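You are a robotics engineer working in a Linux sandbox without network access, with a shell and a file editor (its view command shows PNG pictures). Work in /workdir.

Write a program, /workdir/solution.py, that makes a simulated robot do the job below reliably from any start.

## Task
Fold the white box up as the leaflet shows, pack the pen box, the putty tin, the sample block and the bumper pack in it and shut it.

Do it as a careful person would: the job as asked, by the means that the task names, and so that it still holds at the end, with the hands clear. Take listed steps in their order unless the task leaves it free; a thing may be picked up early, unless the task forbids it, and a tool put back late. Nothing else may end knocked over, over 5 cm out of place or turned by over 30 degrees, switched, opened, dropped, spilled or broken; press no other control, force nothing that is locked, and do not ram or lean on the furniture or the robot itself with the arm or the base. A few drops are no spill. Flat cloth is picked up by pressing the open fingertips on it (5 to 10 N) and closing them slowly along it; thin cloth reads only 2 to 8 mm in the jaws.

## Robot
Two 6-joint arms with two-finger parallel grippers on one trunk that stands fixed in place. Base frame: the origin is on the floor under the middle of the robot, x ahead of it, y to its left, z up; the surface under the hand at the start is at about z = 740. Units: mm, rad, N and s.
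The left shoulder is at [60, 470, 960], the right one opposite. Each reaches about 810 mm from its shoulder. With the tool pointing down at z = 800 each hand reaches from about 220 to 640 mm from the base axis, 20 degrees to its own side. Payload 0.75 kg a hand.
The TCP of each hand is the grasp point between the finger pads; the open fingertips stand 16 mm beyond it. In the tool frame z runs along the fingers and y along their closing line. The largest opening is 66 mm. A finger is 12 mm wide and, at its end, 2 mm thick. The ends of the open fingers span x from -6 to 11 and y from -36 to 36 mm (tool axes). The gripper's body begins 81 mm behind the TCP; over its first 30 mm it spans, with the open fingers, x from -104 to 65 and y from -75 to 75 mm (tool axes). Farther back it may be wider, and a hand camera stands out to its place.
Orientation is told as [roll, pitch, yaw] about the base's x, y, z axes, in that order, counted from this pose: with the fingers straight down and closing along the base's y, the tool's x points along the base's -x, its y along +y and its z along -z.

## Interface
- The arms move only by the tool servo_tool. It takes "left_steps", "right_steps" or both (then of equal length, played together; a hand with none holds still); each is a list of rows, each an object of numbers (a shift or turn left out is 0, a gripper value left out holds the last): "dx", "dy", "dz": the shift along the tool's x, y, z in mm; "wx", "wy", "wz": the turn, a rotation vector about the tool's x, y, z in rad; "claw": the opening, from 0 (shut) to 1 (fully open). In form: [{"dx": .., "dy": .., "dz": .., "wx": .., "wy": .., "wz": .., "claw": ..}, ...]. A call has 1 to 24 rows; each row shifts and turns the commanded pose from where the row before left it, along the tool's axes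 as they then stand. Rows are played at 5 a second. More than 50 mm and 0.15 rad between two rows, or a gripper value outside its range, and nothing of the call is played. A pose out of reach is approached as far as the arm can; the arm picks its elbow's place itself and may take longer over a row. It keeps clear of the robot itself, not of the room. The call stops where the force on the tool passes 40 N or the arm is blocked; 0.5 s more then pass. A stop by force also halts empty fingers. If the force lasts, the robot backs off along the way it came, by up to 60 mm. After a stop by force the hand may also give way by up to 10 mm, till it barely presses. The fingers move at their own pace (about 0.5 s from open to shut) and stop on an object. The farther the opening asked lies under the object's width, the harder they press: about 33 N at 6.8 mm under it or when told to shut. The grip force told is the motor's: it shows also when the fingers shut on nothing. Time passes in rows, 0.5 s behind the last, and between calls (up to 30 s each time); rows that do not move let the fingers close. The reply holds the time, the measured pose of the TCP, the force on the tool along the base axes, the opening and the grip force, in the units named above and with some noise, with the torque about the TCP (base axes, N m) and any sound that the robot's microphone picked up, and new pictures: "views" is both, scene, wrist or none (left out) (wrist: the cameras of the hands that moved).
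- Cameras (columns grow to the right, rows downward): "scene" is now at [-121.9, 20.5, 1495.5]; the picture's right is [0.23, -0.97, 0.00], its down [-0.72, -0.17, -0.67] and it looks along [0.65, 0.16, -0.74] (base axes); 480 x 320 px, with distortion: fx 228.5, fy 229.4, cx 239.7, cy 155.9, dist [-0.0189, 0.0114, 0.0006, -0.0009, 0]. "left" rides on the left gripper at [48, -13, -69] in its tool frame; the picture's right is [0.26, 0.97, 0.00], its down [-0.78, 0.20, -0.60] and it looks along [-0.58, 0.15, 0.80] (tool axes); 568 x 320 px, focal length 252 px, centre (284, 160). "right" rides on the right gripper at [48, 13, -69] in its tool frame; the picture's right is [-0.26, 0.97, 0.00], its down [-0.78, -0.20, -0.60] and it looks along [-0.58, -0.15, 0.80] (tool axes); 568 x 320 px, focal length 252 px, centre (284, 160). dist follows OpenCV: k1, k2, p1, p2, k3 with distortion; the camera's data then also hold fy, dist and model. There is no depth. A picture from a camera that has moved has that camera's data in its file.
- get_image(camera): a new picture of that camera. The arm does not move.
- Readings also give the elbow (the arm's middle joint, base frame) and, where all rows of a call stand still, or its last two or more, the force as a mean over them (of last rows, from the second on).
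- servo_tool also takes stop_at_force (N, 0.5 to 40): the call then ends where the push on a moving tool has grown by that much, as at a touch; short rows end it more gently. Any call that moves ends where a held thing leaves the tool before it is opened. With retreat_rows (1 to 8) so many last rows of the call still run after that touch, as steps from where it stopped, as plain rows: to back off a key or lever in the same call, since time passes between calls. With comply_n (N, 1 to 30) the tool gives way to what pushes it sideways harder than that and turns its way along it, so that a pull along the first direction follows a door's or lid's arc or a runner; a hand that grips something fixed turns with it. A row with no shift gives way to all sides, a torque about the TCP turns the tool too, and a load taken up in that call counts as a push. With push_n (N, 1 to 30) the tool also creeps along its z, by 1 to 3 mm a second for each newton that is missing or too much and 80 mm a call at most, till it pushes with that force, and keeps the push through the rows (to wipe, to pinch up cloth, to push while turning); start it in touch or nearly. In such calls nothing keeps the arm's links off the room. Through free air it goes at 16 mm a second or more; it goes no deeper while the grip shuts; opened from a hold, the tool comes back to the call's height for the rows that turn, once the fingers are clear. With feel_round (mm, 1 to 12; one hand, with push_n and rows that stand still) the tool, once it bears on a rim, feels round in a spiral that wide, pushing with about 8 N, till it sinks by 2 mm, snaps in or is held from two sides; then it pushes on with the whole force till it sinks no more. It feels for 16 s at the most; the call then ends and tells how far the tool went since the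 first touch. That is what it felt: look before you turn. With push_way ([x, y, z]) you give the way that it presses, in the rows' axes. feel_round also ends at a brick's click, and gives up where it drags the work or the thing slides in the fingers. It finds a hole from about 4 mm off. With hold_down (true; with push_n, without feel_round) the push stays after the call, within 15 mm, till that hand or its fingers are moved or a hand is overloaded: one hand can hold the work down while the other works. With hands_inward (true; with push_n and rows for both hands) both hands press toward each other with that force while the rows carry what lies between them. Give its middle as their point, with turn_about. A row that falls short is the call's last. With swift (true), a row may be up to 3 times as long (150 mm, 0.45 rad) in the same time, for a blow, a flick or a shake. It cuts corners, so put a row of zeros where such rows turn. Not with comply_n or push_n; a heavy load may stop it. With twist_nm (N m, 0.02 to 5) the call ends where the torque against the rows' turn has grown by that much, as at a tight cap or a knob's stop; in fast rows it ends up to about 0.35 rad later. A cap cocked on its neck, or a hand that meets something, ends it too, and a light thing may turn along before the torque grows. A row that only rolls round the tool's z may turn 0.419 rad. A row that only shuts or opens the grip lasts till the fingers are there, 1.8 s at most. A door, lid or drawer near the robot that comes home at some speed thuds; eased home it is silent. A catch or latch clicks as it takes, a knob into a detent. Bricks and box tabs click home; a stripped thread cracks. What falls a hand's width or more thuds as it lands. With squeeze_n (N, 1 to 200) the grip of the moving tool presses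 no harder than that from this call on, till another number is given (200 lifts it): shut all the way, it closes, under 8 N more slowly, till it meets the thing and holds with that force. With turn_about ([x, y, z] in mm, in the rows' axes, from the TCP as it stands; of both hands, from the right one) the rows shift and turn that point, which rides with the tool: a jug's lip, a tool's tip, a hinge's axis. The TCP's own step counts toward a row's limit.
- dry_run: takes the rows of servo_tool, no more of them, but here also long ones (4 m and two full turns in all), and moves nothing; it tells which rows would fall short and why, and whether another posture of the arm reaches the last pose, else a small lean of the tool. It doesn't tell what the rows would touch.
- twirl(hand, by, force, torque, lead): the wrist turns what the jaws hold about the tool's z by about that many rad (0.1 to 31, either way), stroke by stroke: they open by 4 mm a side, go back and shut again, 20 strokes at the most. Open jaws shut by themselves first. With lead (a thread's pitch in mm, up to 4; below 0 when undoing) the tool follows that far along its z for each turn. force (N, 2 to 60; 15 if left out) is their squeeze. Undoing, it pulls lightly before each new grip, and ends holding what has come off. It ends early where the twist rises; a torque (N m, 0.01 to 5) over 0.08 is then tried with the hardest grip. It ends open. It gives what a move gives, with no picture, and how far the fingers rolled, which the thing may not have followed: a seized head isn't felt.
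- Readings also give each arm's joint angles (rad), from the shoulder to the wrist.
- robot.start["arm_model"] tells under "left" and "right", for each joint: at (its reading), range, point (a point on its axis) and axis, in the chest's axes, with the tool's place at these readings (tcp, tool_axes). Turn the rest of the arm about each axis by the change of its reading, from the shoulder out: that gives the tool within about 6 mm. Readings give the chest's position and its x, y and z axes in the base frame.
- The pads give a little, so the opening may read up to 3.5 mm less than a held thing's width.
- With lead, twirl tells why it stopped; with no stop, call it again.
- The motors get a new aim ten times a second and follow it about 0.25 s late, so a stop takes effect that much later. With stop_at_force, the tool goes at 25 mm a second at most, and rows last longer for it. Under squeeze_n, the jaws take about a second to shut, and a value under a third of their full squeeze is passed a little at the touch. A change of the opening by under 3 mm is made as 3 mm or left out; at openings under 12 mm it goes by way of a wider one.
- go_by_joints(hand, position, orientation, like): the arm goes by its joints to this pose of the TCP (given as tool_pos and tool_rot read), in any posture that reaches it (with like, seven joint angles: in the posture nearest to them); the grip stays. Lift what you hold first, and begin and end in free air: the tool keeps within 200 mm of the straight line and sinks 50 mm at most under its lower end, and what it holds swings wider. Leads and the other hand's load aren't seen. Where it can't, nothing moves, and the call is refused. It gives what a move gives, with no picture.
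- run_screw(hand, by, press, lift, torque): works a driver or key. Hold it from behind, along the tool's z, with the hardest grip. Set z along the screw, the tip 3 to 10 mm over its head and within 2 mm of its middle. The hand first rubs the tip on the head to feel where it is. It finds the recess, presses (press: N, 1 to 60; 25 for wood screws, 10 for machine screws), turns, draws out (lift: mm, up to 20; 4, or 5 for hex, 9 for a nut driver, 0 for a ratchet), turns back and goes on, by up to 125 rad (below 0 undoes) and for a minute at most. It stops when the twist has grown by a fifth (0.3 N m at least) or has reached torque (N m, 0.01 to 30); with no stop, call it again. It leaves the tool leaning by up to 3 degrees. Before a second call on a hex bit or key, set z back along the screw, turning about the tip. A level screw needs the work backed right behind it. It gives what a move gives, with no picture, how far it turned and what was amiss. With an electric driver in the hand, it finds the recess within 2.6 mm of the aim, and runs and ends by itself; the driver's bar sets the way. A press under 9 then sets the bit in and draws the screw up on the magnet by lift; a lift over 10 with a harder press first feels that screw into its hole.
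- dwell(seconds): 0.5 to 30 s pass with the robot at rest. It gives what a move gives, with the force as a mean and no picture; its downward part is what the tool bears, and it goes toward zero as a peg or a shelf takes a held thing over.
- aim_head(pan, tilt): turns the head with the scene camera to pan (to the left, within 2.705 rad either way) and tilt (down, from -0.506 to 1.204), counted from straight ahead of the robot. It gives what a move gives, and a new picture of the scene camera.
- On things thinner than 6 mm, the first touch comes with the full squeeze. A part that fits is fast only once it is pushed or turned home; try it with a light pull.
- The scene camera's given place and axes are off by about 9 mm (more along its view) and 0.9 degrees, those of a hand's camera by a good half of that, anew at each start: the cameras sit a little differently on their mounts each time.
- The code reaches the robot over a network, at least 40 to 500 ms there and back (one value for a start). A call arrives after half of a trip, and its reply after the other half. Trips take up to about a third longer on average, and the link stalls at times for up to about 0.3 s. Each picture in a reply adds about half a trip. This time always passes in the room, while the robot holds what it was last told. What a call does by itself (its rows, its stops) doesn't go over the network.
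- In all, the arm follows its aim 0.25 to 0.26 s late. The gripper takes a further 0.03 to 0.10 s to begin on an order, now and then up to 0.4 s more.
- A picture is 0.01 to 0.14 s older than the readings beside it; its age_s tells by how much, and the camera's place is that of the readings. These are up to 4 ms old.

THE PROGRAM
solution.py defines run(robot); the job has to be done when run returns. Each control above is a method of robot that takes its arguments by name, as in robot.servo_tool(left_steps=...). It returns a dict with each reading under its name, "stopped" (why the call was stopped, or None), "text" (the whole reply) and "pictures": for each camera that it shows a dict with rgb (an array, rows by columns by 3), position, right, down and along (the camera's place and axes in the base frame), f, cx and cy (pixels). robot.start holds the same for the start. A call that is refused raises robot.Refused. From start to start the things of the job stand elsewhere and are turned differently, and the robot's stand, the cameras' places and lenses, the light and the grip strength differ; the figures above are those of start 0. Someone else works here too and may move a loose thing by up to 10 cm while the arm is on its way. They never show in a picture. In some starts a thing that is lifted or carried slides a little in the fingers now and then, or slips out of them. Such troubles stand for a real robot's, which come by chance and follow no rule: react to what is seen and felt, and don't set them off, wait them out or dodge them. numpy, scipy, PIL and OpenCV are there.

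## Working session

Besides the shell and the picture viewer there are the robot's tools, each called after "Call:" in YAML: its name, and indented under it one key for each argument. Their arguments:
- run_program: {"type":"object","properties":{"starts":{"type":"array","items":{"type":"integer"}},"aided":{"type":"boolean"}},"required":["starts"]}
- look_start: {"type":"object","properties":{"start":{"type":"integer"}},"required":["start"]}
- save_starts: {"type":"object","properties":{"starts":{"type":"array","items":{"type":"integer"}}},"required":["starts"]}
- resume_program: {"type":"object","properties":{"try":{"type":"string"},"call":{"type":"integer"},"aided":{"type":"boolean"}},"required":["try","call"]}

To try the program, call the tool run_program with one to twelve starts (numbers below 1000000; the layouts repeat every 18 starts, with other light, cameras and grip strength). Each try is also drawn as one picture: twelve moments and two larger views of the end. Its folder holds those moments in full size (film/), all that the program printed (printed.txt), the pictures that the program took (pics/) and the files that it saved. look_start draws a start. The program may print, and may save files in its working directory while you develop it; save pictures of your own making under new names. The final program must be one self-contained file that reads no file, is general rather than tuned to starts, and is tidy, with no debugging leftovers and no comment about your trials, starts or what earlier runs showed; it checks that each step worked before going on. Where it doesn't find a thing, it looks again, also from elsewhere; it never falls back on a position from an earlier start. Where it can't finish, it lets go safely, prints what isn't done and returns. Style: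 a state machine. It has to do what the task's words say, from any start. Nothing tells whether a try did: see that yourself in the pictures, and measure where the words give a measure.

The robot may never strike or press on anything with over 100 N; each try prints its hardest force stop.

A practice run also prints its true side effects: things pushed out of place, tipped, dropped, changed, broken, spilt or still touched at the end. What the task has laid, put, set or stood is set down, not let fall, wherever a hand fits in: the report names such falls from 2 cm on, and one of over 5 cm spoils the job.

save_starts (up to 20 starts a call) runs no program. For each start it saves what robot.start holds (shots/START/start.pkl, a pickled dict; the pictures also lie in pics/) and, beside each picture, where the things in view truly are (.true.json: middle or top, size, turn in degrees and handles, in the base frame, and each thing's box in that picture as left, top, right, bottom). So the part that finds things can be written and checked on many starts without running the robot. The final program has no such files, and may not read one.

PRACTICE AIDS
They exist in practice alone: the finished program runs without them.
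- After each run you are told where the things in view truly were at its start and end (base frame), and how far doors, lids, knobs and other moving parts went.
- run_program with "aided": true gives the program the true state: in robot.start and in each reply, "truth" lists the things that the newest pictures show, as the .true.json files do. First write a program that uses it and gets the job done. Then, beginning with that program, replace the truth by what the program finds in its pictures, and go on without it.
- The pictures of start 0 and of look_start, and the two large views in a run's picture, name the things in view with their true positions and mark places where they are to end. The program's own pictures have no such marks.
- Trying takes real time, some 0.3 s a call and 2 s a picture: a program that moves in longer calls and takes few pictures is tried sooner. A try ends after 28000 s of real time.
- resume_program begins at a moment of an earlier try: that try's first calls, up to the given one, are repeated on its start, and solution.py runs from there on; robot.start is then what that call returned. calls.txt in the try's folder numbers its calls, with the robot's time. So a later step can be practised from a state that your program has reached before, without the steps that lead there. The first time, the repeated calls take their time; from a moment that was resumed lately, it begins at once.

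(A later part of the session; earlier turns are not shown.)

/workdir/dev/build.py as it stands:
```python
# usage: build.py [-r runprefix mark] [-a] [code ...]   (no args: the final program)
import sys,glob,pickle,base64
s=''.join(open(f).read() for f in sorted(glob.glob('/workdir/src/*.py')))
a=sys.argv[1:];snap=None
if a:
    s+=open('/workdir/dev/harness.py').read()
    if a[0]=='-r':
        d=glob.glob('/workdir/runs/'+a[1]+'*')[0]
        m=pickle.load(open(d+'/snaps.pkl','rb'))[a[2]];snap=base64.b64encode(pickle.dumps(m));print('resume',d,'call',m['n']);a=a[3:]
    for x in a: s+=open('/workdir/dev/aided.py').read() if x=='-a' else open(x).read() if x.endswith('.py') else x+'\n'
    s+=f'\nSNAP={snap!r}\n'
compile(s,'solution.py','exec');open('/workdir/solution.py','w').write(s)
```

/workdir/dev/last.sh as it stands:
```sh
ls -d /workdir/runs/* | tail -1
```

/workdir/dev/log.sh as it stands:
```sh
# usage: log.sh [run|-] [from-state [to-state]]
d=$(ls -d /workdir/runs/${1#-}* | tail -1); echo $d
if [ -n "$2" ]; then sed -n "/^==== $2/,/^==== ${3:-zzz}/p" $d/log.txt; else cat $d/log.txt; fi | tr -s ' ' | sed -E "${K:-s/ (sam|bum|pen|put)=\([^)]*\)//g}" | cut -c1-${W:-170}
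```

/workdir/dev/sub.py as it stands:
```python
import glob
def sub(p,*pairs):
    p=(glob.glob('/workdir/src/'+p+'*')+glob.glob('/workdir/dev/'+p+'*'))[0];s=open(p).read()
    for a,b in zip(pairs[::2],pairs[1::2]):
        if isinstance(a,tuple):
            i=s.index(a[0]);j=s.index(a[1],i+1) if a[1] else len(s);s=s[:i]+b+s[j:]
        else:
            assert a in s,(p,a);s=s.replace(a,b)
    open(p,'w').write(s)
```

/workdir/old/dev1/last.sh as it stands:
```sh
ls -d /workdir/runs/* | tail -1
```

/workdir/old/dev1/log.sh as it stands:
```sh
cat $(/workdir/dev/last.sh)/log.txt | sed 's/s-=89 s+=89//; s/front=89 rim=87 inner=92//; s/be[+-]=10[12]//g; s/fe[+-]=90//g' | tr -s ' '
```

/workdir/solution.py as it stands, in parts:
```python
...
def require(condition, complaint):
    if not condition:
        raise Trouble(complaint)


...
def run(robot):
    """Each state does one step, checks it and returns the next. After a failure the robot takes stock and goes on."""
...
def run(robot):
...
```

View /workdir/runs/113_start67/film.png

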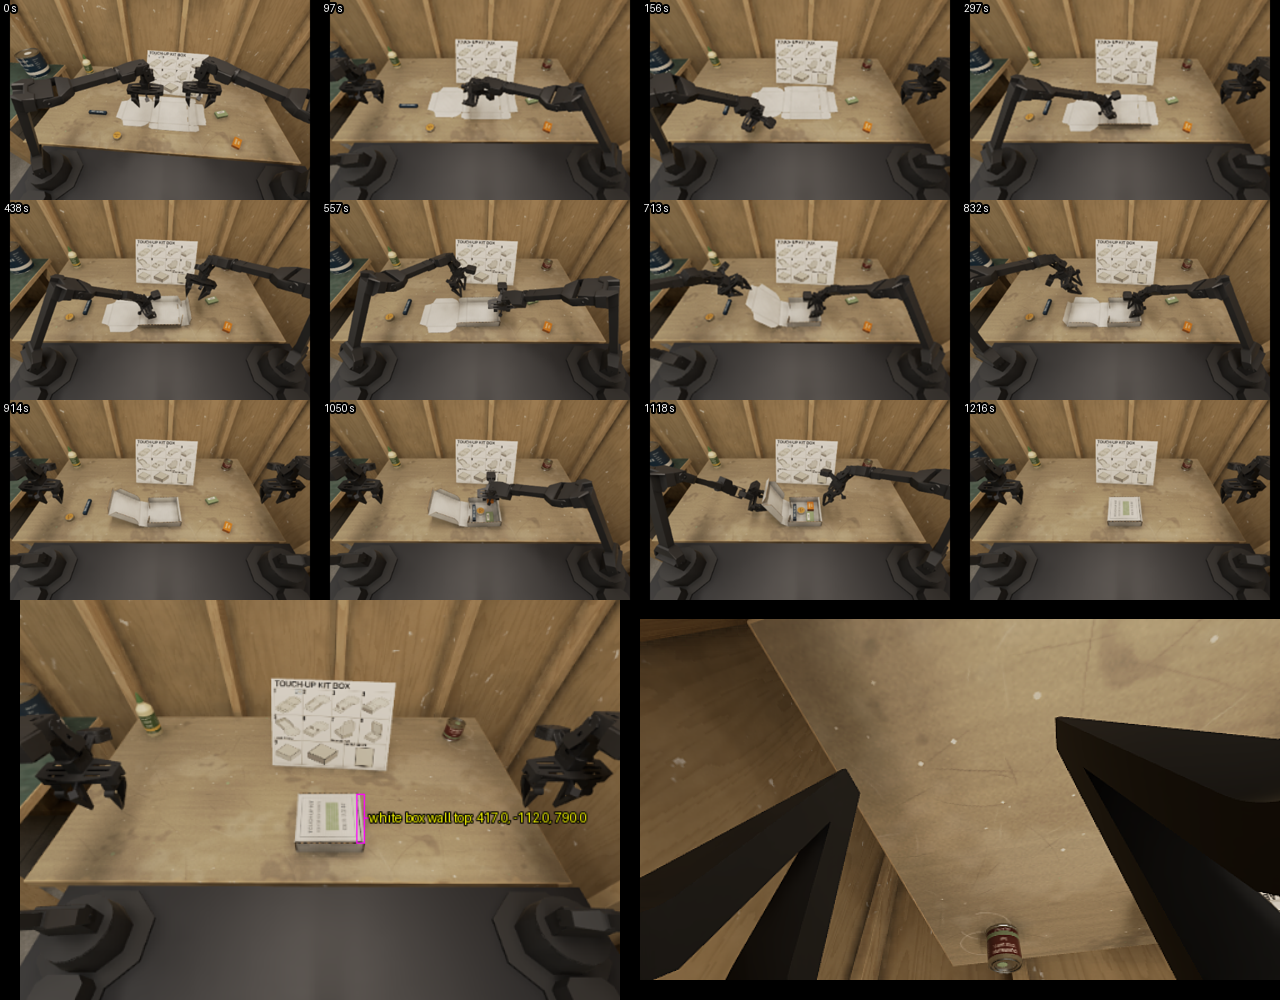

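```bash
cd /workdir; for r in 113_start65 113_start67; do echo "# $r"; W=210 bash dev/log.sh $r stand_lid | grep -E 'be=' | sed -E 's/ e-?[0-9]+,.* g[0-9]+//; s/ns=.*ffe=[0-9]+//; s/front=.*inner=[0-9]+//'; done; echo; for r in 113_start70 112_start52; do grep -B7 '^!!!!' runs/$r/log.txt | tr -s ' ' | cut -c1-170; done
```

```text
# 113_start65
==== stand_lid call 532 t 1112  nbe=101 fbe=101 nw=95 fw=96  back=24 lid=10 flap=59 B=(415,-10,y2,t0)
==== shut_lid call 562 t 1172  nbe=101 fbe=101 nw=95 fw=96  back=42 lid=16 flap=58 B=(417,-9,y1,t0)
 586 R1 2,-60,93 nbe=97 fbe=97 back=86 lid=74 flap=86
 587 R1 2,-53,91 nbe=94 fbe=94 lid=75 flap=104
 588 R1 3,-48,88 [l F-1,4,3] nbe=91 fbe=91 lid=76 flap=118
 589 R1 2,-46,86 nbe=90 fbe=90 flap=122 B=(417,-10,y1,t0)
 590 R2 -1,-47,79 fbe=89 lid=78 B=(415,-10,y1,t0)
 593 R8 -1,-90,70 [l F-1,1,2] fbe=90 back=88 flap=92 B=(414,-12,y0,t0)
==== inspect call 601 t 1240  nbe=90 fbe=90 nw=95 fw=96  back=88 lid=93 flap=87 B=(414,-12,y0,t0)
==== end call 610 t 1274  nbe=90 fbe=90 nw=95 fw=96  back=88 lid=93 flap=87 B=(414,-12,y0,t0)
# 113_start67
==== stand_lid call 548 t 1065  nbe=101 fbe=101 nw=92 fw=95  back=21 lid=15 flap=59 B=(413,-14,y2,t0)
 569 dwell [l F0,1,4] ns=90 fbe=114 nw=90 back=79
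 577 get_image fbe=101
==== shut_lid call 578 t 1120  nbe=101 fbe=101 nw=90 fw=94  back=37 lid=29 flap=59 B=(415,-16,y1,t0)
 586 L2 3,76,74 nbe=112 fbe=112 back=91 lid=38 B=(416,-16,y0,t0)
 588 R10 0,-147,83 [l F-4,3,5] nbe=111 fbe=111 B=(416,-17,y0,t0)
 589 L2 5,69,69 nbe=107 fbe=107 lid=52 B=(417,-17,y0,t0)
 600 R1 2,-71,95 nbe=106 fbe=106 flap=69
 602 R1 2,-61,91 nbe=105 fbe=105 flap=96
 603 R1 2,-56,89 nbe=104 fbe=104 lid=71 flap=110
 604 R1 3,-50,88 [l F-3,7,16] nbe=101 fbe=101 back=90 lid=72 flap=121
==== inspect call 617 t 1183  nbe=101 fbe=101 nw=90 fw=94  back=89 lid=90 flap=90 B=(417,-18,y0,t0)
 624 get_image nbe=100 B=(417,-19,y0,t0)
==== end call 626 t 1216  nbe=100 fbe=101 nw=90 fw=94  back=89 lid=90 flap=90 B=(417,-19,y0,t0)

 620 R1 2,-47,88 e2,-2,0 P1,4,-1 F-4,-10,2 o45 g3 nbe=90 fbe=90 lid=77 flap=119 bum=(446,-56,753,y178,t0) put=(411,-4,753,y-31,t0)
 621 R1 3,-47,85 e3,0,2 P1,5,-2 F5,1,0 o45 g2 nbe=89 fbe=89 lid=78 flap=120 B=(405,-15,y-1,t0) sam=(370,-51,752,y178,t0) bum=(446,-54,753,y178,t0) pen=(405,41,753,y180,t0
 622 R2 0,-49,76 e0,1,0 P0,5,-2 F5,0,0 o44 g2 nw=94 lid=80 flap=118 B=(404,-15,y-2,t0) sam=(369,-50,752,y178,t0) bum=(445,-54,753,y178,t0) pen=(405,41,753,y179,t0) put=(4
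 623 R2 -2,-53,68 e-2,1,0 P0,4,-2 F6,1,0 o44 g1 fw=95 lid=83 flap=112 B=(403,-15,y-2,t0) pen=(405,42,753,y179,t0) put=(411,-2,753,y-32,t0)
 624 R2 -2,-55,62 e-2,1,1 P0,4,-2 F5,1,-1 o44 g1 back=87 lid=85 flap=109 sam=(368,-50,752,y178,t0) bum=(444,-54,753,y177,t0) put=(411,-2,753,y-33,t0)
 625 R8 -1,-90,68 e-1,2,1 F3,5,-2 o44 g0 flap=91 B=(403,-19,y-2,t0) sam=(368,-54,752,y178,t0) bum=(444,-58,753,y178,t0) pen=(404,38,753,y179,t0) put=(410,-6,753,y-32,t0)
 look s83 e-0.3,5.2,0.3 nbe:100/89 fbe:99/89 inner:96/89 back:92/87 flap:76/91
!!!! shut_lid 628 Trouble('the flap is not behind the front wall') ['shut_lid:2040', 'require:35'] ns=89 fs=89 nfe=90 ffe=90 nbe=89 fbe=89 nw=94 fw=95 front=89 rim=90 inn
 636 R2 1,-49,77 e1,0,1 P0,5,-2 F4,0,-1 o44 g2 nw=93 fw=95 lid=79 flap=118 B=(407,-11,y-2,t0) sam=(373,-48,752,y178,t0) bum=(450,-52,753,y178,t0)
 637 R2 -1,-51,70 e-1,2,1 P0,5,-2 F4,0,-1 o44 g2 lid=82 flap=117 B=(406,-11,y-2,t0) sam=(372,-48,752,y178,t0) bum=(449,-53,753,y178,t0) pen=(406,47,753,y178,t0) put=(407,
 638 R2 -2,-52,62 e-2,4,1 P0,4,-2 F4,1,0 o44 g2 back=87 lid=84 flap=116 sam=(371,-48,752,y178,t0)
 639 R8 -1,-89,69 e-1,3,2 F3,4,0 o44 g1 [l F-0,1,0] nbe=90 fbe=90 back=88 lid=82 flap=93 B=(405,-14,y-2,t0) sam=(371,-51,752,y178,t0) bum=(448,-56,753,y178,t0) pen=(406,4
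 642 get_image ns=89
 look s72 e-0.6,7.3,0.2 nbe:100/90 fbe:99/90 back:93/88
 look s74 e1.2,4.8,0.3 nbe:100/90 fbe:99/90 back:93/88 flap:76/93
!!!! shut_lid 642 Trouble('the flap is not behind the front wall') ['shut_lid:2037', 'require:35'] ns=89 fs=89 nfe=90 ffe=90 nbe=90 fbe=90 nw=93 fw=95 front=89 rim=90 inn
```

```bash
cd /workdir/dev; python3 - <<'E'
from sub import sub
sub('70_','''    require(angles["lid"] > 85 or angles["lid"] + angles["flap"] > 158, "the flap is not behind the front wall")
''','''    require(angles["lid"] > 85 or angles["back"] + angles["lid"] + angles["flap"] > 243,
            "the flap is not behind the front wall")
''')
E
cd ..; rm -rf old/src_113; cp -r src old/src_113; python3 dev/build.py; wc -l solution.py; grep -n -i -E 'DEV|truth|pickle|open\(|SNAP|note\(|start [0-9]' solution.py; awk 'length>120' solution.py; python3 -c "import solution; print(solution.run.__doc__)"; cat src/40_vision.py src/42_tracking.py | grep -E '#|"""' | head -70
```

```text
2324 solution.py
237:    """One arm: where it is wanted, what it was told, and how its readings differ from the truth."""
1833:        with contextlib.suppress(Slipped):    # the wall may snap ahead of the finger
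Each state does one step, checks it and returns the next. After a failure the robot takes stock and goes on.
# ---------------------------------------------------------------- seeing
    """A picture with its camera; arm is None for the scene camera."""
        self.doubt = (4.0 if arm.push.any() else 1.6) if arm else 0.7    # how far that place may be off
        """Which pixels look past the robot's own arms and deck."""
    """Along each normal, where the picture darkens most: whether there is such a step, and its pixel."""
    """Robust Gauss-Newton. Each block is (indices of the unknowns that it depends on, function of x)."""
    """The cut edges in a picture: pixels, outward normals, and how many pixels a millimetre of card covers."""
    """Points on the fingers' outline as the hand's camera sees it, and the outline's direction there."""
    """Fit the arms' and the cameras' errors and the flat blank's place to pictures of the blank and the fingers.
    Sets the arms' errors, and returns the scene camera's errors and the blank."""
# ---------------------------------------------------------------- following the box as it folds
ARRISES = np.stack([EDGE_POINT - 1.5 * UP, EDGE_POINT + 1.5 * UP])    # the edges of the card's outer and inner face
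DARK_SIDE = np.outer((-1, 1), EDGE_FREE > 0)                          # a cut is darker than what lies beside it
    """Whether no panel stands between the eye and each point."""
    """The box's edges that a view should show, and how much the picture looks like an edge at and beside each."""
        self.middles = reach + min(reach, 1) * (np.arange(len(along)) * 0.618 % 1 - 0.5)    # spread within a pixel
        """How many pixels each edge would lie to its side if the edges were at these points."""
    """Fit the box to pictures, from where it is thought to be. The creases that are named may be far off.
    The unknowns are its place, its angles, and how far each camera is off. Returns the fit's score and the box."""
        """Search along one direction after another, with the edges' shifts taken as linear in the unknowns."""
```

Call:
run_program:
  starts: [1008,1009,1010,1011,1012,1013,1014,1015,1016,1017,1018,1019]

```text
start 1008: the program ran to its end; ended at 1112 s after 587 calls; force stops 0; side effects: none; picture: runs/114_start1008/film.png
truly, at the start (base frame, mm): white box middle [377.0, 105.0, 741.0], turned -38.0 degrees; pen box middle [486.0, 497.0, 750.0], turned 9.0 degrees; white box inside top [378.0, 106.0, 743.0], turned -38.0 degrees; putty tin middle [321.0, 490.0, 750.0], turned 25.0 degrees; sample block middle [360.0, -306.0, 749.0], turned 68.0 degrees; bumper pack middle [532.0, -278.0, 750.0], turned 167.0 degrees; white box right front ear middle [394.0, -63.0, 741.0], turned to -0.0 degrees (shut 90.0, open 0.0); white box front wall middle [303.0, 9.0, 741.0], turned to -0.0 degrees (shut 90.0, open 0.0); white box wall top middle [286.0, -13.0, 741.0], turned to -0.0 degrees (shut 90.0, open 0.0); white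 box inner wall middle [269.0, -35.0, 741.0], turned to 0.0 degrees (shut 90.0, open 0.0); white box left lid wing middle [441.0, 360.0, 741.0], turned to 0.0 degrees (shut 90.0, open 0.0); white box left back ear middle [360.0, 271.0, 741.0], turned to 0.0 degrees (shut 90.0, open 0.0); white box right side middle [469.0, 33.0, 741.0], turned to 0.0 degrees (shut 90.0, open 0.0); white box lid middle [523.0, 292.0, 741.0], turned to 0.0 degrees (shut 90.0, open 0.0); white box back wall middle [452.0, 200.0, 741.0], turned to -0.0 degrees (shut 90.0, open 0.0); white box left front ear middle [210.0, 79.0, 741.0], turned to -0.0 degrees (shut 90.0, open 0.0)
truly, at the end (base frame, mm): white box wall top middle [411.0, -111.0, 790.0], turned to 90.6 degrees (shut 90.0, open 0.0)
truly, parts that move: white box right front ear turns from 90 (shut) to 0 (open) degrees: -0 at the start, -0.3 to 129.5 on the way, 89.6 at the end; white box front wall turns from 90 (shut) to 0 (open) degrees: -0 at the start, -0 to 90.5 on the way, 89.4 at the end; white box wall top turns from 90 (shut) to 0 (open) degrees: -0 at the start, -0.1 to 104.3 on the way, 90.6 at the end; white box inner wall turns from 90 (shut) to 0 (open) degrees: 0 at the start, 0 to 109.9 on the way, 88.5 at the end; white box left lid wing turns from 90 (shut) to 0 (open) degrees: 0 at the start, 0 to 156.8 on the way, 91.8 at the end; white box left back ear turns from 90 (shut) to 0 (open) degrees: 0 at the start, -0.4 to 172 on the way, 90 at the end; white box right side turns from 90 (shut) to 0 (open) degrees: 0 at the start, 0 to 126.8 on the way, 89.3 at the end; white box lid turns from 90 (shut) to 0 (open) degrees: 0 at the start, -0.1 to 92.5 on the way, 92.5 at the end
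The box is folded, packed and shut.

start 1009: the program ran to its end; ended at 1417 s after 626 calls; force stops 0; side effects: none; picture: runs/114_start1009/film.png
truly, at the start (base frame, mm): white box middle [420.0, 46.0, 741.0], turned -162.0 degrees; pen box middle [524.0, 368.0, 750.0], turned 130.0 degrees; white box inside top [421.0, 45.0, 743.0], turned -162.0 degrees; putty tin middle [338.0, 470.0, 750.0], turned -164.0 degrees; sample block middle [397.0, -369.0, 749.0], turned 94.0 degrees; bumper pack middle [302.0, -355.0, 750.0], turned 57.0 degrees; white box right back ear middle [346.0, -104.0, 741.0], turned to 0.0 degrees (shut 90.0, open 0.0); white box inner wall middle [367.0, 215.0, 741.0], turned to 0.0 degrees (shut 90.0, open 0.0); white box right lid wing middle [391.0, -215.0, 741.0], turned to 0.0 degrees (shut 90.0, open 0.0); white box wall top middle [375.0, 188.0, 741.0], turned to -0.0 degrees (shut 90.0, open 0.0); white box front wall middle [384.0, 162.0, 741.0], turned to -0.0 degrees (shut 90.0, open 0.0); white box back wall middle [457.0, -69.0, 741.0], turned to -0.0 degrees (shut 90.0, open 0.0); white box right side middle [309.0, 11.0, 741.0], turned to 0.0 degrees (shut 90.0, open 0.0); white box right front ear middle [273.0, 128.0, 741.0], turned to -0.0 degrees (shut 90.0, open 0.0); white box lid middle [492.0, -180.0, 741.0], turned to 0.0 degrees (shut 90.0, open 0.0); white box left front ear middle [494.0, 198.0, 741.0], turned to -0.0 degrees (shut 90.0, open 0.0)
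truly, at the end (base frame, mm): white box middle [414.0, 10.0, 741.0], turned 178.0 degrees
truly, parts that move: white box right back ear turns from 90 (shut) to 0 (open) degrees: 0 at the start, -0.3 to 172 on the way, 89.4 at the end; white box inner wall turns from 90 (shut) to 0 (open) degrees: 0 at the start, 0 to 109 on the way, 87.7 at the end; white box right lid wing turns from 90 (shut) to 0 (open) degrees: 0 at the start, 0 to 158.6 on the way, 93.3 at the end; white box wall top turns from 90 (shut) to 0 (open) degrees: -0 at the start, -0.1 to 102.1 on the way, 91.5 at the end; white box front wall turns from 90 (shut) to 0 (open) degrees: -0 at the start, -0 to 90.5 on the way, 89.4 at the end; white box back wall turns from 90 (shut) to 0 (open) degrees: -0 at the start, -0.3 to 90.9 on the way, 87.5 at the end; white box right side turns from 90 (shut) to 0 (open) degrees: 0 at the start, 0 to 121.4 on the way, 89.3 at the end; white box right front ear turns from 90 (shut) to 0 (open) degrees: -0 at the start, -0.4 to 120.1 on the way, 89.6 at the end
Trouble with making room: the pen box is not where it was seen. Trying again.
The box is folded, packed and shut.

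start 1010: the program ran to its end; ended at 1287 s after 618 calls; force stops 0; side effects: none; picture: runs/114_start1010/film.png
truly, at the start (base frame, mm): white box middle [461.0, -139.0, 741.0], turned 22.0 degrees; pen box middle [647.0, 262.0, 750.0], turned 110.0 degrees; white box inside top [460.0, -137.0, 743.0], turned 22.0 degrees; putty tin middle [333.0, 274.0, 750.0], turned -8.0 degrees; sample block middle [372.0, -375.0, 749.0], turned 166.0 degrees; bumper pack middle [532.0, -437.0, 750.0], turned 135.0 degrees; white box lid middle [373.0, 82.0, 741.0], turned to 0.0 degrees (shut 90.0, open 0.0); white box left lid wing middle [273.0, 46.0, 741.0], turned to 0.0 degrees (shut 90.0, open 0.0); white box left front ear middle [398.0, -295.0, 741.0], turned to -0.0 degrees (shut 90.0, open 0.0); white box back wall middle [416.0, -26.0, 741.0], turned to -0.0 degrees (shut 90.0, open 0.0); white box left back ear middle [308.0, -69.0, 741.0], turned to 0.0 degrees (shut 90.0, open 0.0); white box left side middle [352.0, -181.0, 741.0], turned to 0.0 degrees (shut 90.0, open 0.0); white box lid flap middle [332.0, 186.0, 741.0], turned to 0.0 degrees (shut 90.0, open 0.0); white box right lid wing middle [471.0, 124.0, 741.0], turned to 0.0 degrees (shut 90.0, open 0.0); white box front wall middle [505.0, -251.0, 741.0], turned to -0.0 degrees (shut 90.0, open 0.0); white box wall top middle [515.0, -277.0, 741.0], turned to -0.0 degrees (shut 90.0, open 0.0)
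truly, at the end (base frame, mm): white box wall top middle [408.0, -113.0, 790.0], turned to 91.5 degrees (shut 90.0, open 0.0)
truly, parts that move: white box lid turns from 90 (shut) to 0 (open) degrees: 0 at the start, 0 to 92.7 on the way, 92.7 at the end; white box left lid wing turns from 90 (shut) to 0 (open) degrees: 0 at the start, 0 to 158.4 on the way, 93.1 at the end; white box left front ear turns from 90 (shut) to 0 (open) degrees: -0 at the start, -0.1 to 119.5 on the way, 89.6 at the end; white box back wall turns from 90 (shut) to 0 (open) degrees: -0 at the start, -1.4 to 91 on the way, 87.6 at the end; white box left back ear turns from 90 (shut) to 0 (open) degrees: 0 at the start, -0.3 to 172 on the way, 90 at the end; white box left side turns from 90 (shut) to 0 (open) degrees: 0 at the start, 0 to 121.6 on the way, 89.3 at the end; white box lid flap turns from 90 (shut) to 0 (open) degrees: 0 at the start, -0.4 to 123.7 on the way, 87 at the end; white box right lid wing turns from 90 (shut) to 0 (open) degrees: 0 at the start, 0 to 161 on the way, 94.6 at the end
The box is folded, packed and shut.

start 1011: the program ran to its end; ended at 1218 s after 613 calls; force stops 0; side effects: none; picture: runs/114_start1011/film.png
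truly, at the start (base frame, mm): white box middle [463.0, -21.0, 741.0], turned 3.0 degrees; pen box middle [423.0, 545.0, 750.0], turned 126.0 degrees; white box inside top [463.0, -20.0, 743.0], turned 3.0 degrees; putty tin middle [298.0, 387.0, 750.0], turned 30.0 degrees; sample block middle [692.0, -318.0, 749.0], turned 151.0 degrees; bumper pack middle [443.0, -331.0, 750.0], turned -142.0 degrees; white box left lid wing middle [343.0, 213.0, 741.0], turned to 0.0 degrees (shut 90.0, open 0.0); white box lid middle [449.0, 216.0, 741.0], turned to 0.0 degrees (shut 90.0, open 0.0); white box lid flap middle [443.0, 327.0, 741.0], turned to 0.0 degrees (shut 90.0, open 0.0); white box left back ear middle [340.0, 93.0, 741.0], turned to 0.0 degrees (shut 90.0, open 0.0); white box back wall middle [456.0, 100.0, 741.0], turned to -0.0 degrees (shut 90.0, open 0.0); white box left front ear middle [354.0, -150.0, 741.0], turned to -0.0 degrees (shut 90.0, open 0.0); white box left side middle [347.0, -28.0, 741.0], turned to 0.0 degrees (shut 90.0, open 0.0); white box right lid wing middle [555.0, 225.0, 741.0], turned to 0.0 degrees (shut 90.0, open 0.0); white box front wall middle [470.0, -142.0, 741.0], turned to -0.0 degrees (shut 90.0, open 0.0); white box right back ear middle [572.0, 106.0, 741.0], turned to 0.0 degrees (shut 90.0, open 0.0)
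truly, at the end (base frame, mm): white box wall top middle [416.0, -111.0, 790.0], turned to 91.0 degrees (shut 90.0, open 0.0)
truly, parts that move: white box left lid wing turns from 90 (shut) to 0 (open) degrees: 0 at the start, -0.1 to 159.4 on the way, 93.1 at the end; white box lid turns from 90 (shut) to 0 (open) degrees: 0 at the start, 0 to 92.9 on the way, 92.9 at the end; white box lid flap turns from 90 (shut) to 0 (open) degrees: 0 at the start, 0 to 120.6 on the way, 87 at the end; white box left back ear turns from 90 (shut) to 0 (open) degrees: 0 at the start, -0.4 to 172 on the way, 90.1 at the end; white box back wall turns from 90 (shut) to 0 (open) degrees: -0 at the start, -0.5 to 90.9 on the way, 88 at the end; white box left front ear turns from 90 (shut) to 0 (open) degrees: -0 at the start, -0.5 to 122.5 on the way, 89.6 at the end; white box left side turns from 90 (shut) to 0 (open) degrees: 0 at the start, 0 to 121.9 on the way, 89.3 at the end; white box right lid wing turns from 90 (shut) to 0 (open) degrees: 0 at the start, 0 to 162.3 on the way, 94.8 at the end
The box is folded, packed and shut.

start 1012: the program ran to its end; ended at 1489 s after 763 calls; force stops 0; side effects: none; picture: runs/114_start1012/film.png
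truly, at the start (base frame, mm): white box middle [449.0, -6.0, 741.0], turned 16.0 degrees; pen box middle [472.0, 529.0, 750.0], turned -97.0 degrees; white box inside top [448.0, -4.0, 743.0], turned 16.0 degrees; putty tin middle [318.0, 403.0, 750.0], turned 50.0 degrees; sample block middle [463.0, -379.0, 749.0], turned 149.0 degrees; bumper pack middle [350.0, -279.0, 750.0], turned 130.0 degrees; white box lid middle [382.0, 221.0, 741.0], turned to 0.0 degrees (shut 90.0, open 0.0); white box left lid wing middle [279.0, 195.0, 741.0], turned to 0.0 degrees (shut 90.0, open 0.0); white box left side middle [337.0, -39.0, 741.0], turned to 0.0 degrees (shut 90.0, open 0.0); white box lid flap middle [350.0, 328.0, 741.0], turned to 0.0 degrees (shut 90.0, open 0.0); white box left front ear middle [372.0, -156.0, 741.0], turned to -0.0 degrees (shut 90.0, open 0.0); white box right lid wing middle [483.0, 255.0, 741.0], turned to 0.0 degrees (shut 90.0, open 0.0); white box back wall middle [414.0, 110.0, 741.0], turned to -0.0 degrees (shut 90.0, open 0.0); white box left back ear middle [303.0, 77.0, 741.0], turned to 0.0 degrees (shut 90.0, open 0.0); white box right back ear middle [526.0, 142.0, 741.0], turned to 0.0 degrees (shut 90.0, open 0.0); white box front wall middle [483.0, -122.0, 741.0], turned to -0.0 degrees (shut 90.0, open 0.0)
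truly, at the end (base frame, mm): white box wall top middle [419.0, -118.0, 790.0], turned to 91.4 degrees (shut 90.0, open 0.0)
truly, parts that move: white box lid turns from 90 (shut) to 0 (open) degrees: 0 at the start, -0.1 to 92.3 on the way, 92.3 at the end; white box left lid wing turns from 90 (shut) to 0 (open) degrees: 0 at the start, 0 to 161 on the way, 93.9 at the end; white box left side turns from 90 (shut) to 0 (open) degrees: 0 at the start, 0 to 120.6 on the way, 89.3 at the end; white box lid flap turns from 90 (shut) to 0 (open) degrees: 0 at the start, 0 to 120.2 on the way, 87.3 at the end; white box left front ear turns from 90 (shut) to 0 (open) degrees: -0 at the start, -0 to 130.4 on the way, 89.6 at the end; white box right lid wing turns from 90 (shut) to 0 (open) degrees: 0 at the start, 0 to 162.7 on the way, 95.3 at the end; white box back wall turns from 90 (shut) to 0 (open) degrees: -0 at the start, -1.3 to 90.9 on the way, 87.5 at the end; white box left back ear turns from 90 (shut) to 0 (open) degrees: 0 at the start, -0.1 to 164.1 on the way, 89.9 at the end
Trouble with rolling the front wall over the ears: the inner wall is not rolled over the ears. Trying again.
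Trouble with rolling the front wall over the ears: the inner wall is not rolled over the ears. Trying again.
Trouble with packing: stopped in row 6 (right hand): the held thing left the tool; the commanded pose is now the measured one. Trying again.
The box is folded, packed and shut.

start 1013: the program ran to its end; ended at 1261 s after 655 calls; force stops 0; side effects: none; picture: runs/114_start1013/film.png
truly, at the start (base frame, mm): white box middle [433.0, -83.0, 741.0], turned 19.0 degrees; pen box middle [385.0, 372.0, 750.0], turned -86.0 degrees; white box inside top [432.0, -81.0, 743.0], turned 19.0 degrees; putty tin middle [459.0, 350.0, 750.0], turned 170.0 degrees; sample block middle [629.0, -355.0, 749.0], turned 134.0 degrees; bumper pack middle [492.0, -410.0, 750.0], turned -17.0 degrees; white box left front ear middle [362.0, -236.0, 741.0], turned to -0.0 degrees (shut 90.0, open 0.0); white box left side middle [323.0, -120.0, 741.0], turned to 0.0 degrees (shut 90.0, open 0.0); white box front wall middle [472.0, -198.0, 741.0], turned to -0.0 degrees (shut 90.0, open 0.0); white box wall top middle [481.0, -224.0, 741.0], turned to -0.0 degrees (shut 90.0, open 0.0); white box inner wall middle [490.0, -250.0, 741.0], turned to 0.0 degrees (shut 90.0, open 0.0); white box left back ear middle [284.0, -6.0, 741.0], turned to 0.0 degrees (shut 90.0, open 0.0); white box right front ear middle [582.0, -162.0, 741.0], turned to -0.0 degrees (shut 90.0, open 0.0); white box left lid wing middle [255.0, 111.0, 741.0], turned to 0.0 degrees (shut 90.0, open 0.0); white box right side middle [543.0, -46.0, 741.0], turned to 0.0 degrees (shut 90.0, open 0.0); white box back wall middle [394.0, 32.0, 741.0], turned to -0.0 degrees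 (shut 90.0, open 0.0)
truly, at the end (base frame, mm): white box wall top middle [413.0, -104.0, 790.0], turned to 91.1 degrees (shut 90.0, open 0.0)
truly, parts that move: white box left front ear turns from 90 (shut) to 0 (open) degrees: -0 at the start, -0.4 to 122.5 on the way, 89.6 at the end; white box left side turns from 90 (shut) to 0 (open) degrees: 0 at the start, 0 to 120.7 on the way, 89.3 at the end; white box front wall turns from 90 (shut) to 0 (open) degrees: -0 at the start, -0 to 90.5 on the way, 89.4 at the end; white box wall top turns from 90 (shut) to 0 (open) degrees: -0 at the start, -0.1 to 106.9 on the way, 91.1 at the end; white box inner wall turns from 90 (shut) to 0 (open) degrees: 0 at the start, 0 to 108.3 on the way, 88.1 at the end; white box left back ear turns from 90 (shut) to 0 (open) degrees: 0 at the start, -0.3 to 172 on the way, 90 at the end; white box right front ear turns from 90 (shut) to 0 (open) degrees: -0 at the start, -0 to 118.4 on the way, 89.6 at the end; white box left lid wing turns from 90 (shut) to 0 (open) degrees: 0 at the start, 0 to 160.4 on the way, 93.6 at the end
Trouble with packing: the sample block doesn't lie in the box. Trying again.
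The box is folded, packed and shut.

start 1014: the program ran to its end; ended at 1378 s after 650 calls; force stops 0; side effects: none; picture: runs/114_start1014/film.png
truly, at the start (base frame, mm): white box middle [422.0, -147.0, 741.0], turned -15.0 degrees; pen box middle [421.0, 336.0, 750.0], turned -68.0 degrees; white box inside top [422.0, -146.0, 743.0], turned -15.0 degrees; putty tin middle [565.0, 374.0, 750.0], turned -80.0 degrees; sample block middle [498.0, -498.0, 749.0], turned -15.0 degrees; bumper pack middle [593.0, -427.0, 750.0], turned 138.0 degrees; white box left lid wing middle [380.0, 112.0, 741.0], turned to 0.0 degrees (shut 90.0, open 0.0); white box left back ear middle [340.0, -1.0, 741.0], turned to 0.0 degrees (shut 90.0, open 0.0); white box left front ear middle [279.0, -236.0, 741.0], turned to -0.0 degrees (shut 90.0, open 0.0); white box lid middle [482.0, 82.0, 741.0], turned to 0.0 degrees (shut 90.0, open 0.0); white box front wall middle [391.0, -265.0, 741.0], turned to -0.0 degrees (shut 90.0, open 0.0); white box wall top middle [384.0, -292.0, 741.0], turned to -0.0 degrees (shut 90.0, open 0.0); white box inner wall middle [377.0, -318.0, 741.0], turned to 0.0 degrees (shut 90.0, open 0.0); white box back wall middle [452.0, -30.0, 741.0], turned to -0.0 degrees (shut 90.0, open 0.0); white box left side middle [309.0, -118.0, 741.0], turned to 0.0 degrees (shut 90.0, open 0.0); white box lid flap middle [510.0, 190.0, 741.0], turned to 0.0 degrees (shut 90.0, open 0.0)
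truly, at the end (base frame, mm): white box wall top middle [408.0, -110.0, 790.0], turned to 91.1 degrees (shut 90.0, open 0.0)
truly, parts that move: white box left lid wing turns from 90 (shut) to 0 (open) degrees: 0 at the start, 0 to 161.7 on the way, 94.9 at the end; white box left back ear turns from 90 (shut) to 0 (open) degrees: 0 at the start, -0.3 to 167 on the way, 90 at the end; white box left front ear turns from 90 (shut) to 0 (open) degrees: -0 at the start, -0 to 118.5 on the way, 89.6 at the end; white box lid turns from 90 (shut) to 0 (open) degrees: 0 at the start, 0 to 92.5 on the way, 92.5 at the end; white box front wall turns from 90 (shut) to 0 (open) degrees: -0 at the start, -0 to 90.5 on the way, 89.4 at the end; white box wall top turns from 90 (shut) to 0 (open) degrees: -0 at the start, -0.1 to 111.3 on the way, 91.1 at the end; white box inner wall turns from 90 (shut) to 0 (open) degrees: 0 at the start, 0 to 108.6 on the way, 88 at the end; white box back wall turns from 90 (shut) to 0 (open) degrees: -0 at the start, -0.4 to 90.8 on the way, 87.5 at the end
Trouble with rolling the front wall over the ears: the inner wall is not rolled over the ears. Trying again.
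The box is folded, packed and shut.

start 1015: the program ran to its end; ended at 1203 s after 605 calls; force stops 0; side effects: none; picture: runs/114_start1015/film.png
truly, at the start (base frame, mm): white box middle [451.0, 83.0, 741.0], turned 4.0 degrees; pen box middle [373.0, 570.0, 750.0], turned -3.0 degrees; white box inside top [451.0, 85.0, 743.0], turned 4.0 degrees; putty tin middle [581.0, 472.0, 750.0], turned 105.0 degrees; sample block middle [383.0, -263.0, 749.0], turned 127.0 degrees; bumper pack middle [561.0, -231.0, 750.0], turned -160.0 degrees; white box left front ear middle [344.0, -47.0, 741.0], turned to -0.0 degrees (shut 90.0, open 0.0); white box lid flap middle [428.0, 431.0, 741.0], turned to 0.0 degrees (shut 90.0, open 0.0); white box lid middle [435.0, 320.0, 741.0], turned to 0.0 degrees (shut 90.0, open 0.0); white box wall top middle [461.0, -66.0, 741.0], turned to -0.0 degrees (shut 90.0, open 0.0); white box inner wall middle [463.0, -93.0, 741.0], turned to 0.0 degrees (shut 90.0, open 0.0); white box front wall middle [459.0, -38.0, 741.0], turned to -0.0 degrees (shut 90.0, open 0.0); white box right lid wing middle [541.0, 330.0, 741.0], turned to 0.0 degrees (shut 90.0, open 0.0); white box left lid wing middle [329.0, 316.0, 741.0], turned to 0.0 degrees (shut 90.0, open 0.0); white box left side middle [335.0, 75.0, 741.0], turned to 0.0 degrees (shut 90.0, open 0.0); white box back wall middle [443.0, 204.0, 741.0], turned to -0.0 degrees (shut 90.0, open 0.0)
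truly, at the end (base frame, mm): white box wall top middle [409.0, -108.0, 790.0], turned to 90.8 degrees (shut 90.0, open 0.0)
truly, parts that move: white box left front ear turns from 90 (shut) to 0 (open) degrees: -0 at the start, -0.3 to 123.3 on the way, 89.6 at the end; white box lid flap turns from 90 (shut) to 0 (open) degrees: 0 at the start, 0 to 123.2 on the way, 86.6 at the end; white box lid turns from 90 (shut) to 0 (open) degrees: 0 at the start, 0 to 93.1 on the way, 93.1 at the end; white box wall top turns from 90 (shut) to 0 (open) degrees: -0 at the start, -0 to 105.8 on the way, 90.8 at the end; white box inner wall turns from 90 (shut) to 0 (open) degrees: 0 at the start, 0 to 108.9 on the way, 88.3 at the end; white box front wall turns from 90 (shut) to 0 (open) degrees: -0 at the start, -0 to 90.5 on the way, 89.4 at the end; white box right lid wing turns from 90 (shut) to 0 (open) degrees: 0 at the start, 0 to 161.4 on the way, 94.8 at the end; white box left lid wing turns from 90 (shut) to 0 (open) degrees: 0 at the start, 0 to 158.8 on the way, 93.3 at the end
The box is folded, packed and shut.

start 1016: the program ran to its end; ended at 1261 s after 607 calls; force stops 0; side effects: none; picture: runs/114_start1016/film.png
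truly, at the start (base frame, mm): white box middle [387.0, -92.0, 741.0], turned 2.0 degrees; pen box middle [407.0, 398.0, 750.0], turned -27.0 degrees; white box inside top [387.0, -90.0, 743.0], turned 2.0 degrees; putty tin middle [562.0, 312.0, 750.0], turned 101.0 degrees; sample block middle [476.0, -541.0, 749.0], turned 115.0 degrees; bumper pack middle [444.0, -418.0, 750.0], turned 6.0 degrees; white box back wall middle [382.0, 29.0, 741.0], turned to -0.0 degrees (shut 90.0, open 0.0); white box left back ear middle [266.0, 25.0, 741.0], turned to 0.0 degrees (shut 90.0, open 0.0); white box lid middle [378.0, 145.0, 741.0], turned to 0.0 degrees (shut 90.0, open 0.0); white box left lid wing middle [272.0, 145.0, 741.0], turned to 0.0 degrees (shut 90.0, open 0.0); white box front wall middle [391.0, -213.0, 741.0], turned to -0.0 degrees (shut 90.0, open 0.0); white box wall top middle [392.0, -241.0, 741.0], turned to -0.0 degrees (shut 90.0, open 0.0); white box right back ear middle [498.0, 33.0, 741.0], turned to 0.0 degrees (shut 90.0, open 0.0); white box inner wall middle [393.0, -268.0, 741.0], turned to 0.0 degrees (shut 90.0, open 0.0); white box left front ear middle [275.0, -218.0, 741.0], turned to -0.0 degrees (shut 90.0, open 0.0); white box right lid wing middle [484.0, 153.0, 741.0], turned to 0.0 degrees (shut 90.0, open 0.0)
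truly, at the end (base frame, mm): white box wall top middle [401.0, -101.0, 790.0], turned to 90.9 degrees (shut 90.0, open 0.0)
truly, parts that move: white box back wall turns from 90 (shut) to 0 (open) degrees: -0 at the start, -0.4 to 90.9 on the way, 87.4 at the end; white box left back ear turns from 90 (shut) to 0 (open) degrees: 0 at the start, -0.4 to 162.6 on the way, 89.3 at the end; white box lid turns from 90 (shut) to 0 (open) degrees: 0 at the start, -0.1 to 92.5 on the way, 92.5 at the end; white box left lid wing turns from 90 (shut) to 0 (open) degrees: 0 at the start, 0 to 160.8 on the way, 93.9 at the end; white box front wall turns from 90 (shut) to 0 (open) degrees: -0 at the start, -0 to 90.5 on the way, 89.4 at the end; white box wall top turns from 90 (shut) to 0 (open) degrees: -0 at the start, -0.1 to 102.8 on the way, 90.9 at the end; white box right back ear turns from 90 (shut) to 0 (open) degrees: 0 at the start, 0 to 172 on the way, 89.3 at the end; white box inner wall turns from 90 (shut) to 0 (open) degrees: 0 at the start, 0 to 109.1 on the way, 88.3 at the end
The box is folded, packed and shut.

start 1017: the program ran to its end; ended at 1438 s after 648 calls; force stops 0; side effects: none; picture: runs/114_start1017/film.png
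truly, at the start (base frame, mm): white box middle [303.0, 1.0, 741.0], turned 6.0 degrees; pen box middle [560.0, 328.0, 750.0], turned 63.0 degrees; white box inside top [303.0, 3.0, 743.0], turned 6.0 degrees; putty tin middle [245.0, 461.0, 750.0], turned -171.0 degrees; sample block middle [448.0, -364.0, 749.0], turned -102.0 degrees; bumper pack middle [300.0, -299.0, 750.0], turned -162.0 degrees; white box right lid wing middle [386.0, 251.0, 741.0], turned to 0.0 degrees (shut 90.0, open 0.0); white box lid middle [280.0, 237.0, 741.0], turned to 0.0 degrees (shut 90.0, open 0.0); white box right back ear middle [407.0, 132.0, 741.0], turned to 0.0 degrees (shut 90.0, open 0.0); white box front wall middle [315.0, -120.0, 741.0], turned to -0.0 degrees (shut 90.0, open 0.0); white box wall top middle [318.0, -147.0, 741.0], turned to -0.0 degrees (shut 90.0, open 0.0); white box back wall middle [292.0, 122.0, 741.0], turned to -0.0 degrees (shut 90.0, open 0.0); white box inner wall middle [320.0, -175.0, 741.0], turned to 0.0 degrees (shut 90.0, open 0.0); white box lid flap middle [270.0, 348.0, 741.0], turned to 0.0 degrees (shut 90.0, open 0.0); white box right front ear middle [431.0, -110.0, 741.0], turned to -0.0 degrees (shut 90.0, open 0.0); white box right side middle [419.0, 12.0, 741.0], turned to 0.0 degrees (shut 90.0, open 0.0)
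truly, at the end (base frame, mm): white box wall top middle [403.0, -113.0, 791.0], turned to 90.5 degrees (shut 90.0, open 0.0)
truly, parts that move: white box right lid wing turns from 90 (shut) to 0 (open) degrees: 0 at the start, 0 to 162.5 on the way, 95.8 at the end; white box lid turns from 90 (shut) to 0 (open) degrees: 0 at the start, 0 to 92.2 on the way, 92.2 at the end; white box right back ear turns from 90 (shut) to 0 (open) degrees: 0 at the start, 0 to 166.3 on the way, 90.1 at the end; white box front wall turns from 90 (shut) to 0 (open) degrees: -0 at the start, -0 to 90.5 on the way, 89.4 at the end; white box wall top turns from 90 (shut) to 0 (open) degrees: -0 at the start, -0 to 102.1 on the way, 90.5 at the end; white box back wall turns from 90 (shut) to 0 (open) degrees: -0 at the start, -0.5 to 90.9 on the way, 87.6 at the end; white box inner wall turns from 90 (shut) to 0 (open) degrees: 0 at the start, 0 to 108.9 on the way, 88.7 at the end; white box lid flap turns from 90 (shut) to 0 (open) degrees: 0 at the start, 0 to 121.6 on the way, 87.5 at the end
Trouble with packing: the sample block doesn't lie in the box. Trying again.
The box is folded, packed and shut.

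start 1018: the program ran to its end; ended at 1387 s after 634 calls; force stops 0; side effects: none; picture: runs/114_start1018/film.png
truly, at the start (base frame, mm): white box middle [485.0, -51.0, 741.0], turned 17.0 degrees; pen box middle [684.0, 188.0, 750.0], turned 162.0 degrees; white box inside top [484.0, -50.0, 743.0], turned 17.0 degrees; putty tin middle [561.0, 341.0, 750.0], turned -129.0 degrees; sample block middle [414.0, -346.0, 749.0], turned -85.0 degrees; bumper pack middle [577.0, -469.0, 750.0], turned -149.0 degrees; white box left lid wing middle [313.0, 148.0, 741.0], turned to 0.0 degrees (shut 90.0, open 0.0); white box left back ear middle [339.0, 31.0, 741.0], turned to 0.0 degrees (shut 90.0, open 0.0); white box lid middle [416.0, 176.0, 741.0], turned to 0.0 degrees (shut 90.0, open 0.0); white box back wall middle [449.0, 65.0, 741.0], turned to -0.0 degrees (shut 90.0, open 0.0); white box left front ear middle [409.0, -202.0, 741.0], turned to -0.0 degrees (shut 90.0, open 0.0); white box left side middle [373.0, -85.0, 741.0], turned to 0.0 degrees (shut 90.0, open 0.0); white box lid flap middle [384.0, 283.0, 741.0], turned to 0.0 degrees (shut 90.0, open 0.0); white box front wall middle [520.0, -167.0, 741.0], turned to -0.0 degrees (shut 90.0, open 0.0); white box wall top middle [528.0, -194.0, 741.0], turned to -0.0 degrees (shut 90.0, open 0.0); white box inner wall middle [536.0, -220.0, 741.0], turned to 0.0 degrees (shut 90.0, open 0.0)
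truly, at the end (base frame, mm): white box wall top middle [416.0, -112.0, 791.0], turned to 90.5 degrees (shut 90.0, open 0.0)
truly, parts that move: white box left lid wing turns from 90 (shut) to 0 (open) degrees: 0 at the start, 0 to 159.8 on the way, 93.9 at the end; white box left back ear turns from 90 (shut) to 0 (open) degrees: 0 at the start, -0.2 to 172 on the way, 90.3 at the end; white box lid turns from 90 (shut) to 0 (open) degrees: 0 at the start, 0 to 92.2 on the way, 92.2 at the end; white box back wall turns from 90 (shut) to 0 (open) degrees: -0 at the start, -0.4 to 90.9 on the way, 88.4 at the end; white box left front ear turns from 90 (shut) to 0 (open) degrees: -0 at the start, -0.2 to 123.2 on the way, 89.6 at the end; white box left side turns from 90 (shut) to 0 (open) degrees: 0 at the start, 0 to 121 on the way, 89.2 at the end; white box lid flap turns from 90 (shut) to 0 (open) degrees: 0 at the start, 0 to 122.2 on the way, 87.7 at the end; white box front wall turns from 90 (shut) to 0 (open) degrees: -0 at the start, -0 to 90.6 on the way, 89.4 at the end
Trouble with packing: the bumper pack is not in the jaws. Trying again.
The box is folded, packed and shut.

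start 1019: the program ran to its end; ended at 1248 s after 591 calls; force stops 0; side effects: none; picture: runs/114_start1019/film.png
truly, at the start (base frame, mm): white box middle [441.0, -53.0, 741.0], turned 27.0 degrees; pen box middle [580.0, 274.0, 750.0], turned -33.0 degrees; white box inside top [440.0, -52.0, 743.0], turned 27.0 degrees; putty tin middle [577.0, 374.0, 750.0], turned 126.0 degrees; sample block middle [507.0, -399.0, 749.0], turned -165.0 degrees; bumper pack middle [349.0, -353.0, 750.0], turned 42.0 degrees; white box left side middle [338.0, -106.0, 741.0], turned to 0.0 degrees (shut 90.0, open 0.0); white box left front ear middle [393.0, -215.0, 741.0], turned to -0.0 degrees (shut 90.0, open 0.0); white box left lid wing middle [237.0, 112.0, 741.0], turned to 0.0 degrees (shut 90.0, open 0.0); white box left back ear middle [283.0, 1.0, 741.0], turned to 0.0 degrees (shut 90.0, open 0.0); white box lid middle [333.0, 158.0, 741.0], turned to -0.0 degrees (shut 90.0, open 0.0); white box back wall middle [386.0, 54.0, 741.0], turned to -0.0 degrees (shut 90.0, open 0.0); white box front wall middle [496.0, -161.0, 741.0], turned to -0.0 degrees (shut 90.0, open 0.0); white box wall top middle [509.0, -186.0, 741.0], turned to -0.0 degrees (shut 90.0, open 0.0); white box lid flap middle [282.0, 257.0, 741.0], turned to 0.0 degrees (shut 90.0, open 0.0); white box inner wall middle [521.0, -211.0, 741.0], turned to 0.0 degrees (shut 90.0, open 0.0)
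truly, at the end (base frame, mm): white box wall top middle [409.0, -102.0, 791.0], turned to 90.5 degrees (shut 90.0, open 0.0)
truly, parts that move: white box left side turns from 90 (shut) to 0 (open) degrees: 0 at the start, 0 to 121.4 on the way, 89.2 at the end; white box left front ear turns from 90 (shut) to 0 (open) degrees: -0 at the start, -0.4 to 121.9 on the way, 89.6 at the end; white box left lid wing turns from 90 (shut) to 0 (open) degrees: 0 at the start, 0 to 158.5 on the way, 92.9 at the end; white box left back ear turns from 90 (shut) to 0 (open) degrees: 0 at the start, -0.3 to 170.9 on the way, 89.4 at the end; white box lid turns from 90 (shut) to 0 (open) degrees: -0 at the start, -0 to 92.7 on the way, 92.7 at the end; white box back wall turns from 90 (shut) to 0 (open) degrees: -0 at the start, -1.2 to 90.9 on the way, 87.5 at the end; white box front wall turns from 90 (shut) to 0 (open) degrees: -0 at the start, -0 to 90.5 on the way, 89.4 at the end; white box wall top turns from 90 (shut) to 0 (open) degrees: -0 at the start, -0 to 108.2 on the way, 90.5 at the end
The box is folded, packed and shut.
```

```bash
cd /workdir; ls shots | tr '\n' ' '; echo; d=runs/114_start1012; ls $d $d/film; ls $d/pics | tail -24 | tr '\n' ' '; echo; head -5 $d/calls.txt | cut -c1-300; sed -n '255,262p' $d/calls.txt | cut -c1-300
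```

```text
0 1 10 11 12 13 14 15 16 17 2 3 4 5 6 7 8 9 
runs/114_start1012:
calls.txt
film
film.png
pics
printed.txt
solution.py

runs/114_start1012/film:
00_0s.png
01_136s.png
02_259s.png
03_488s.png
04_635s.png
05_900s.png
06_983s.png
07_1145s.png
08_1258s.png
09_1350s.png
10_1421s.png
11_1489s.png
757_scene.json 757_scene.png 758_left.json 758_left.png 759_right.json 759_right.png 772_scene.json 772_scene.png 773_left.json 773_left.png 774_right.json 774_right.png 790_scene.json 790_scene.png 791_left.json 791_left.png 792_right.json 792_right.png 801_scene.json 801_scene.png 802_left.json 802_left.png 803_right.json 803_right.png 
1 1.6 s go_by_joints
2 3.7 s go_by_joints
3 4.8 s aim_head
4 5.0 s get_image
5 7.3 s get_image
255 535.3 s servo_tool
256 536.3 s servo_tool
257 537.4 s servo_tool
258 538.2 s servo_tool
259 539.2 s servo_tool
260 540.2 s servo_tool
261 541.0 s servo_tool
262 542.6 s servo_tool
```

```bash
cd /workdir; cat > dev/verify.py <<'E'
# usage: verify.py runprefix : contents before shutting and the shut box, for each run
import sys,glob
from PIL import Image,ImageDraw
ds=sorted(glob.glob('/workdir/runs/'+sys.argv[1]+'*'))
for tag,k in (('in',-4),('shut',-1)):
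    sheet=Image.new('RGB',(4*426,(len(ds)+3)//4*240))
    for i,d in enumerate(ds):
        hand='left' if int(d.split('start')[1])%18==1 else 'right'
        f=sorted(glob.glob(d+f'/pics/*_{hand}.png'))[k]
        im=Image.open(f).convert('RGB').resize((426,240));ImageDraw.Draw(im).text((4,4),d.split('_')[-1],fill=(255,0,255))
        sheet.paste(im,(i%4*426,i//4*240))
    sheet.save(f'/tmp/v_{tag}.png')
E
python3 dev/verify.py 114
```

```text
(no output)
```

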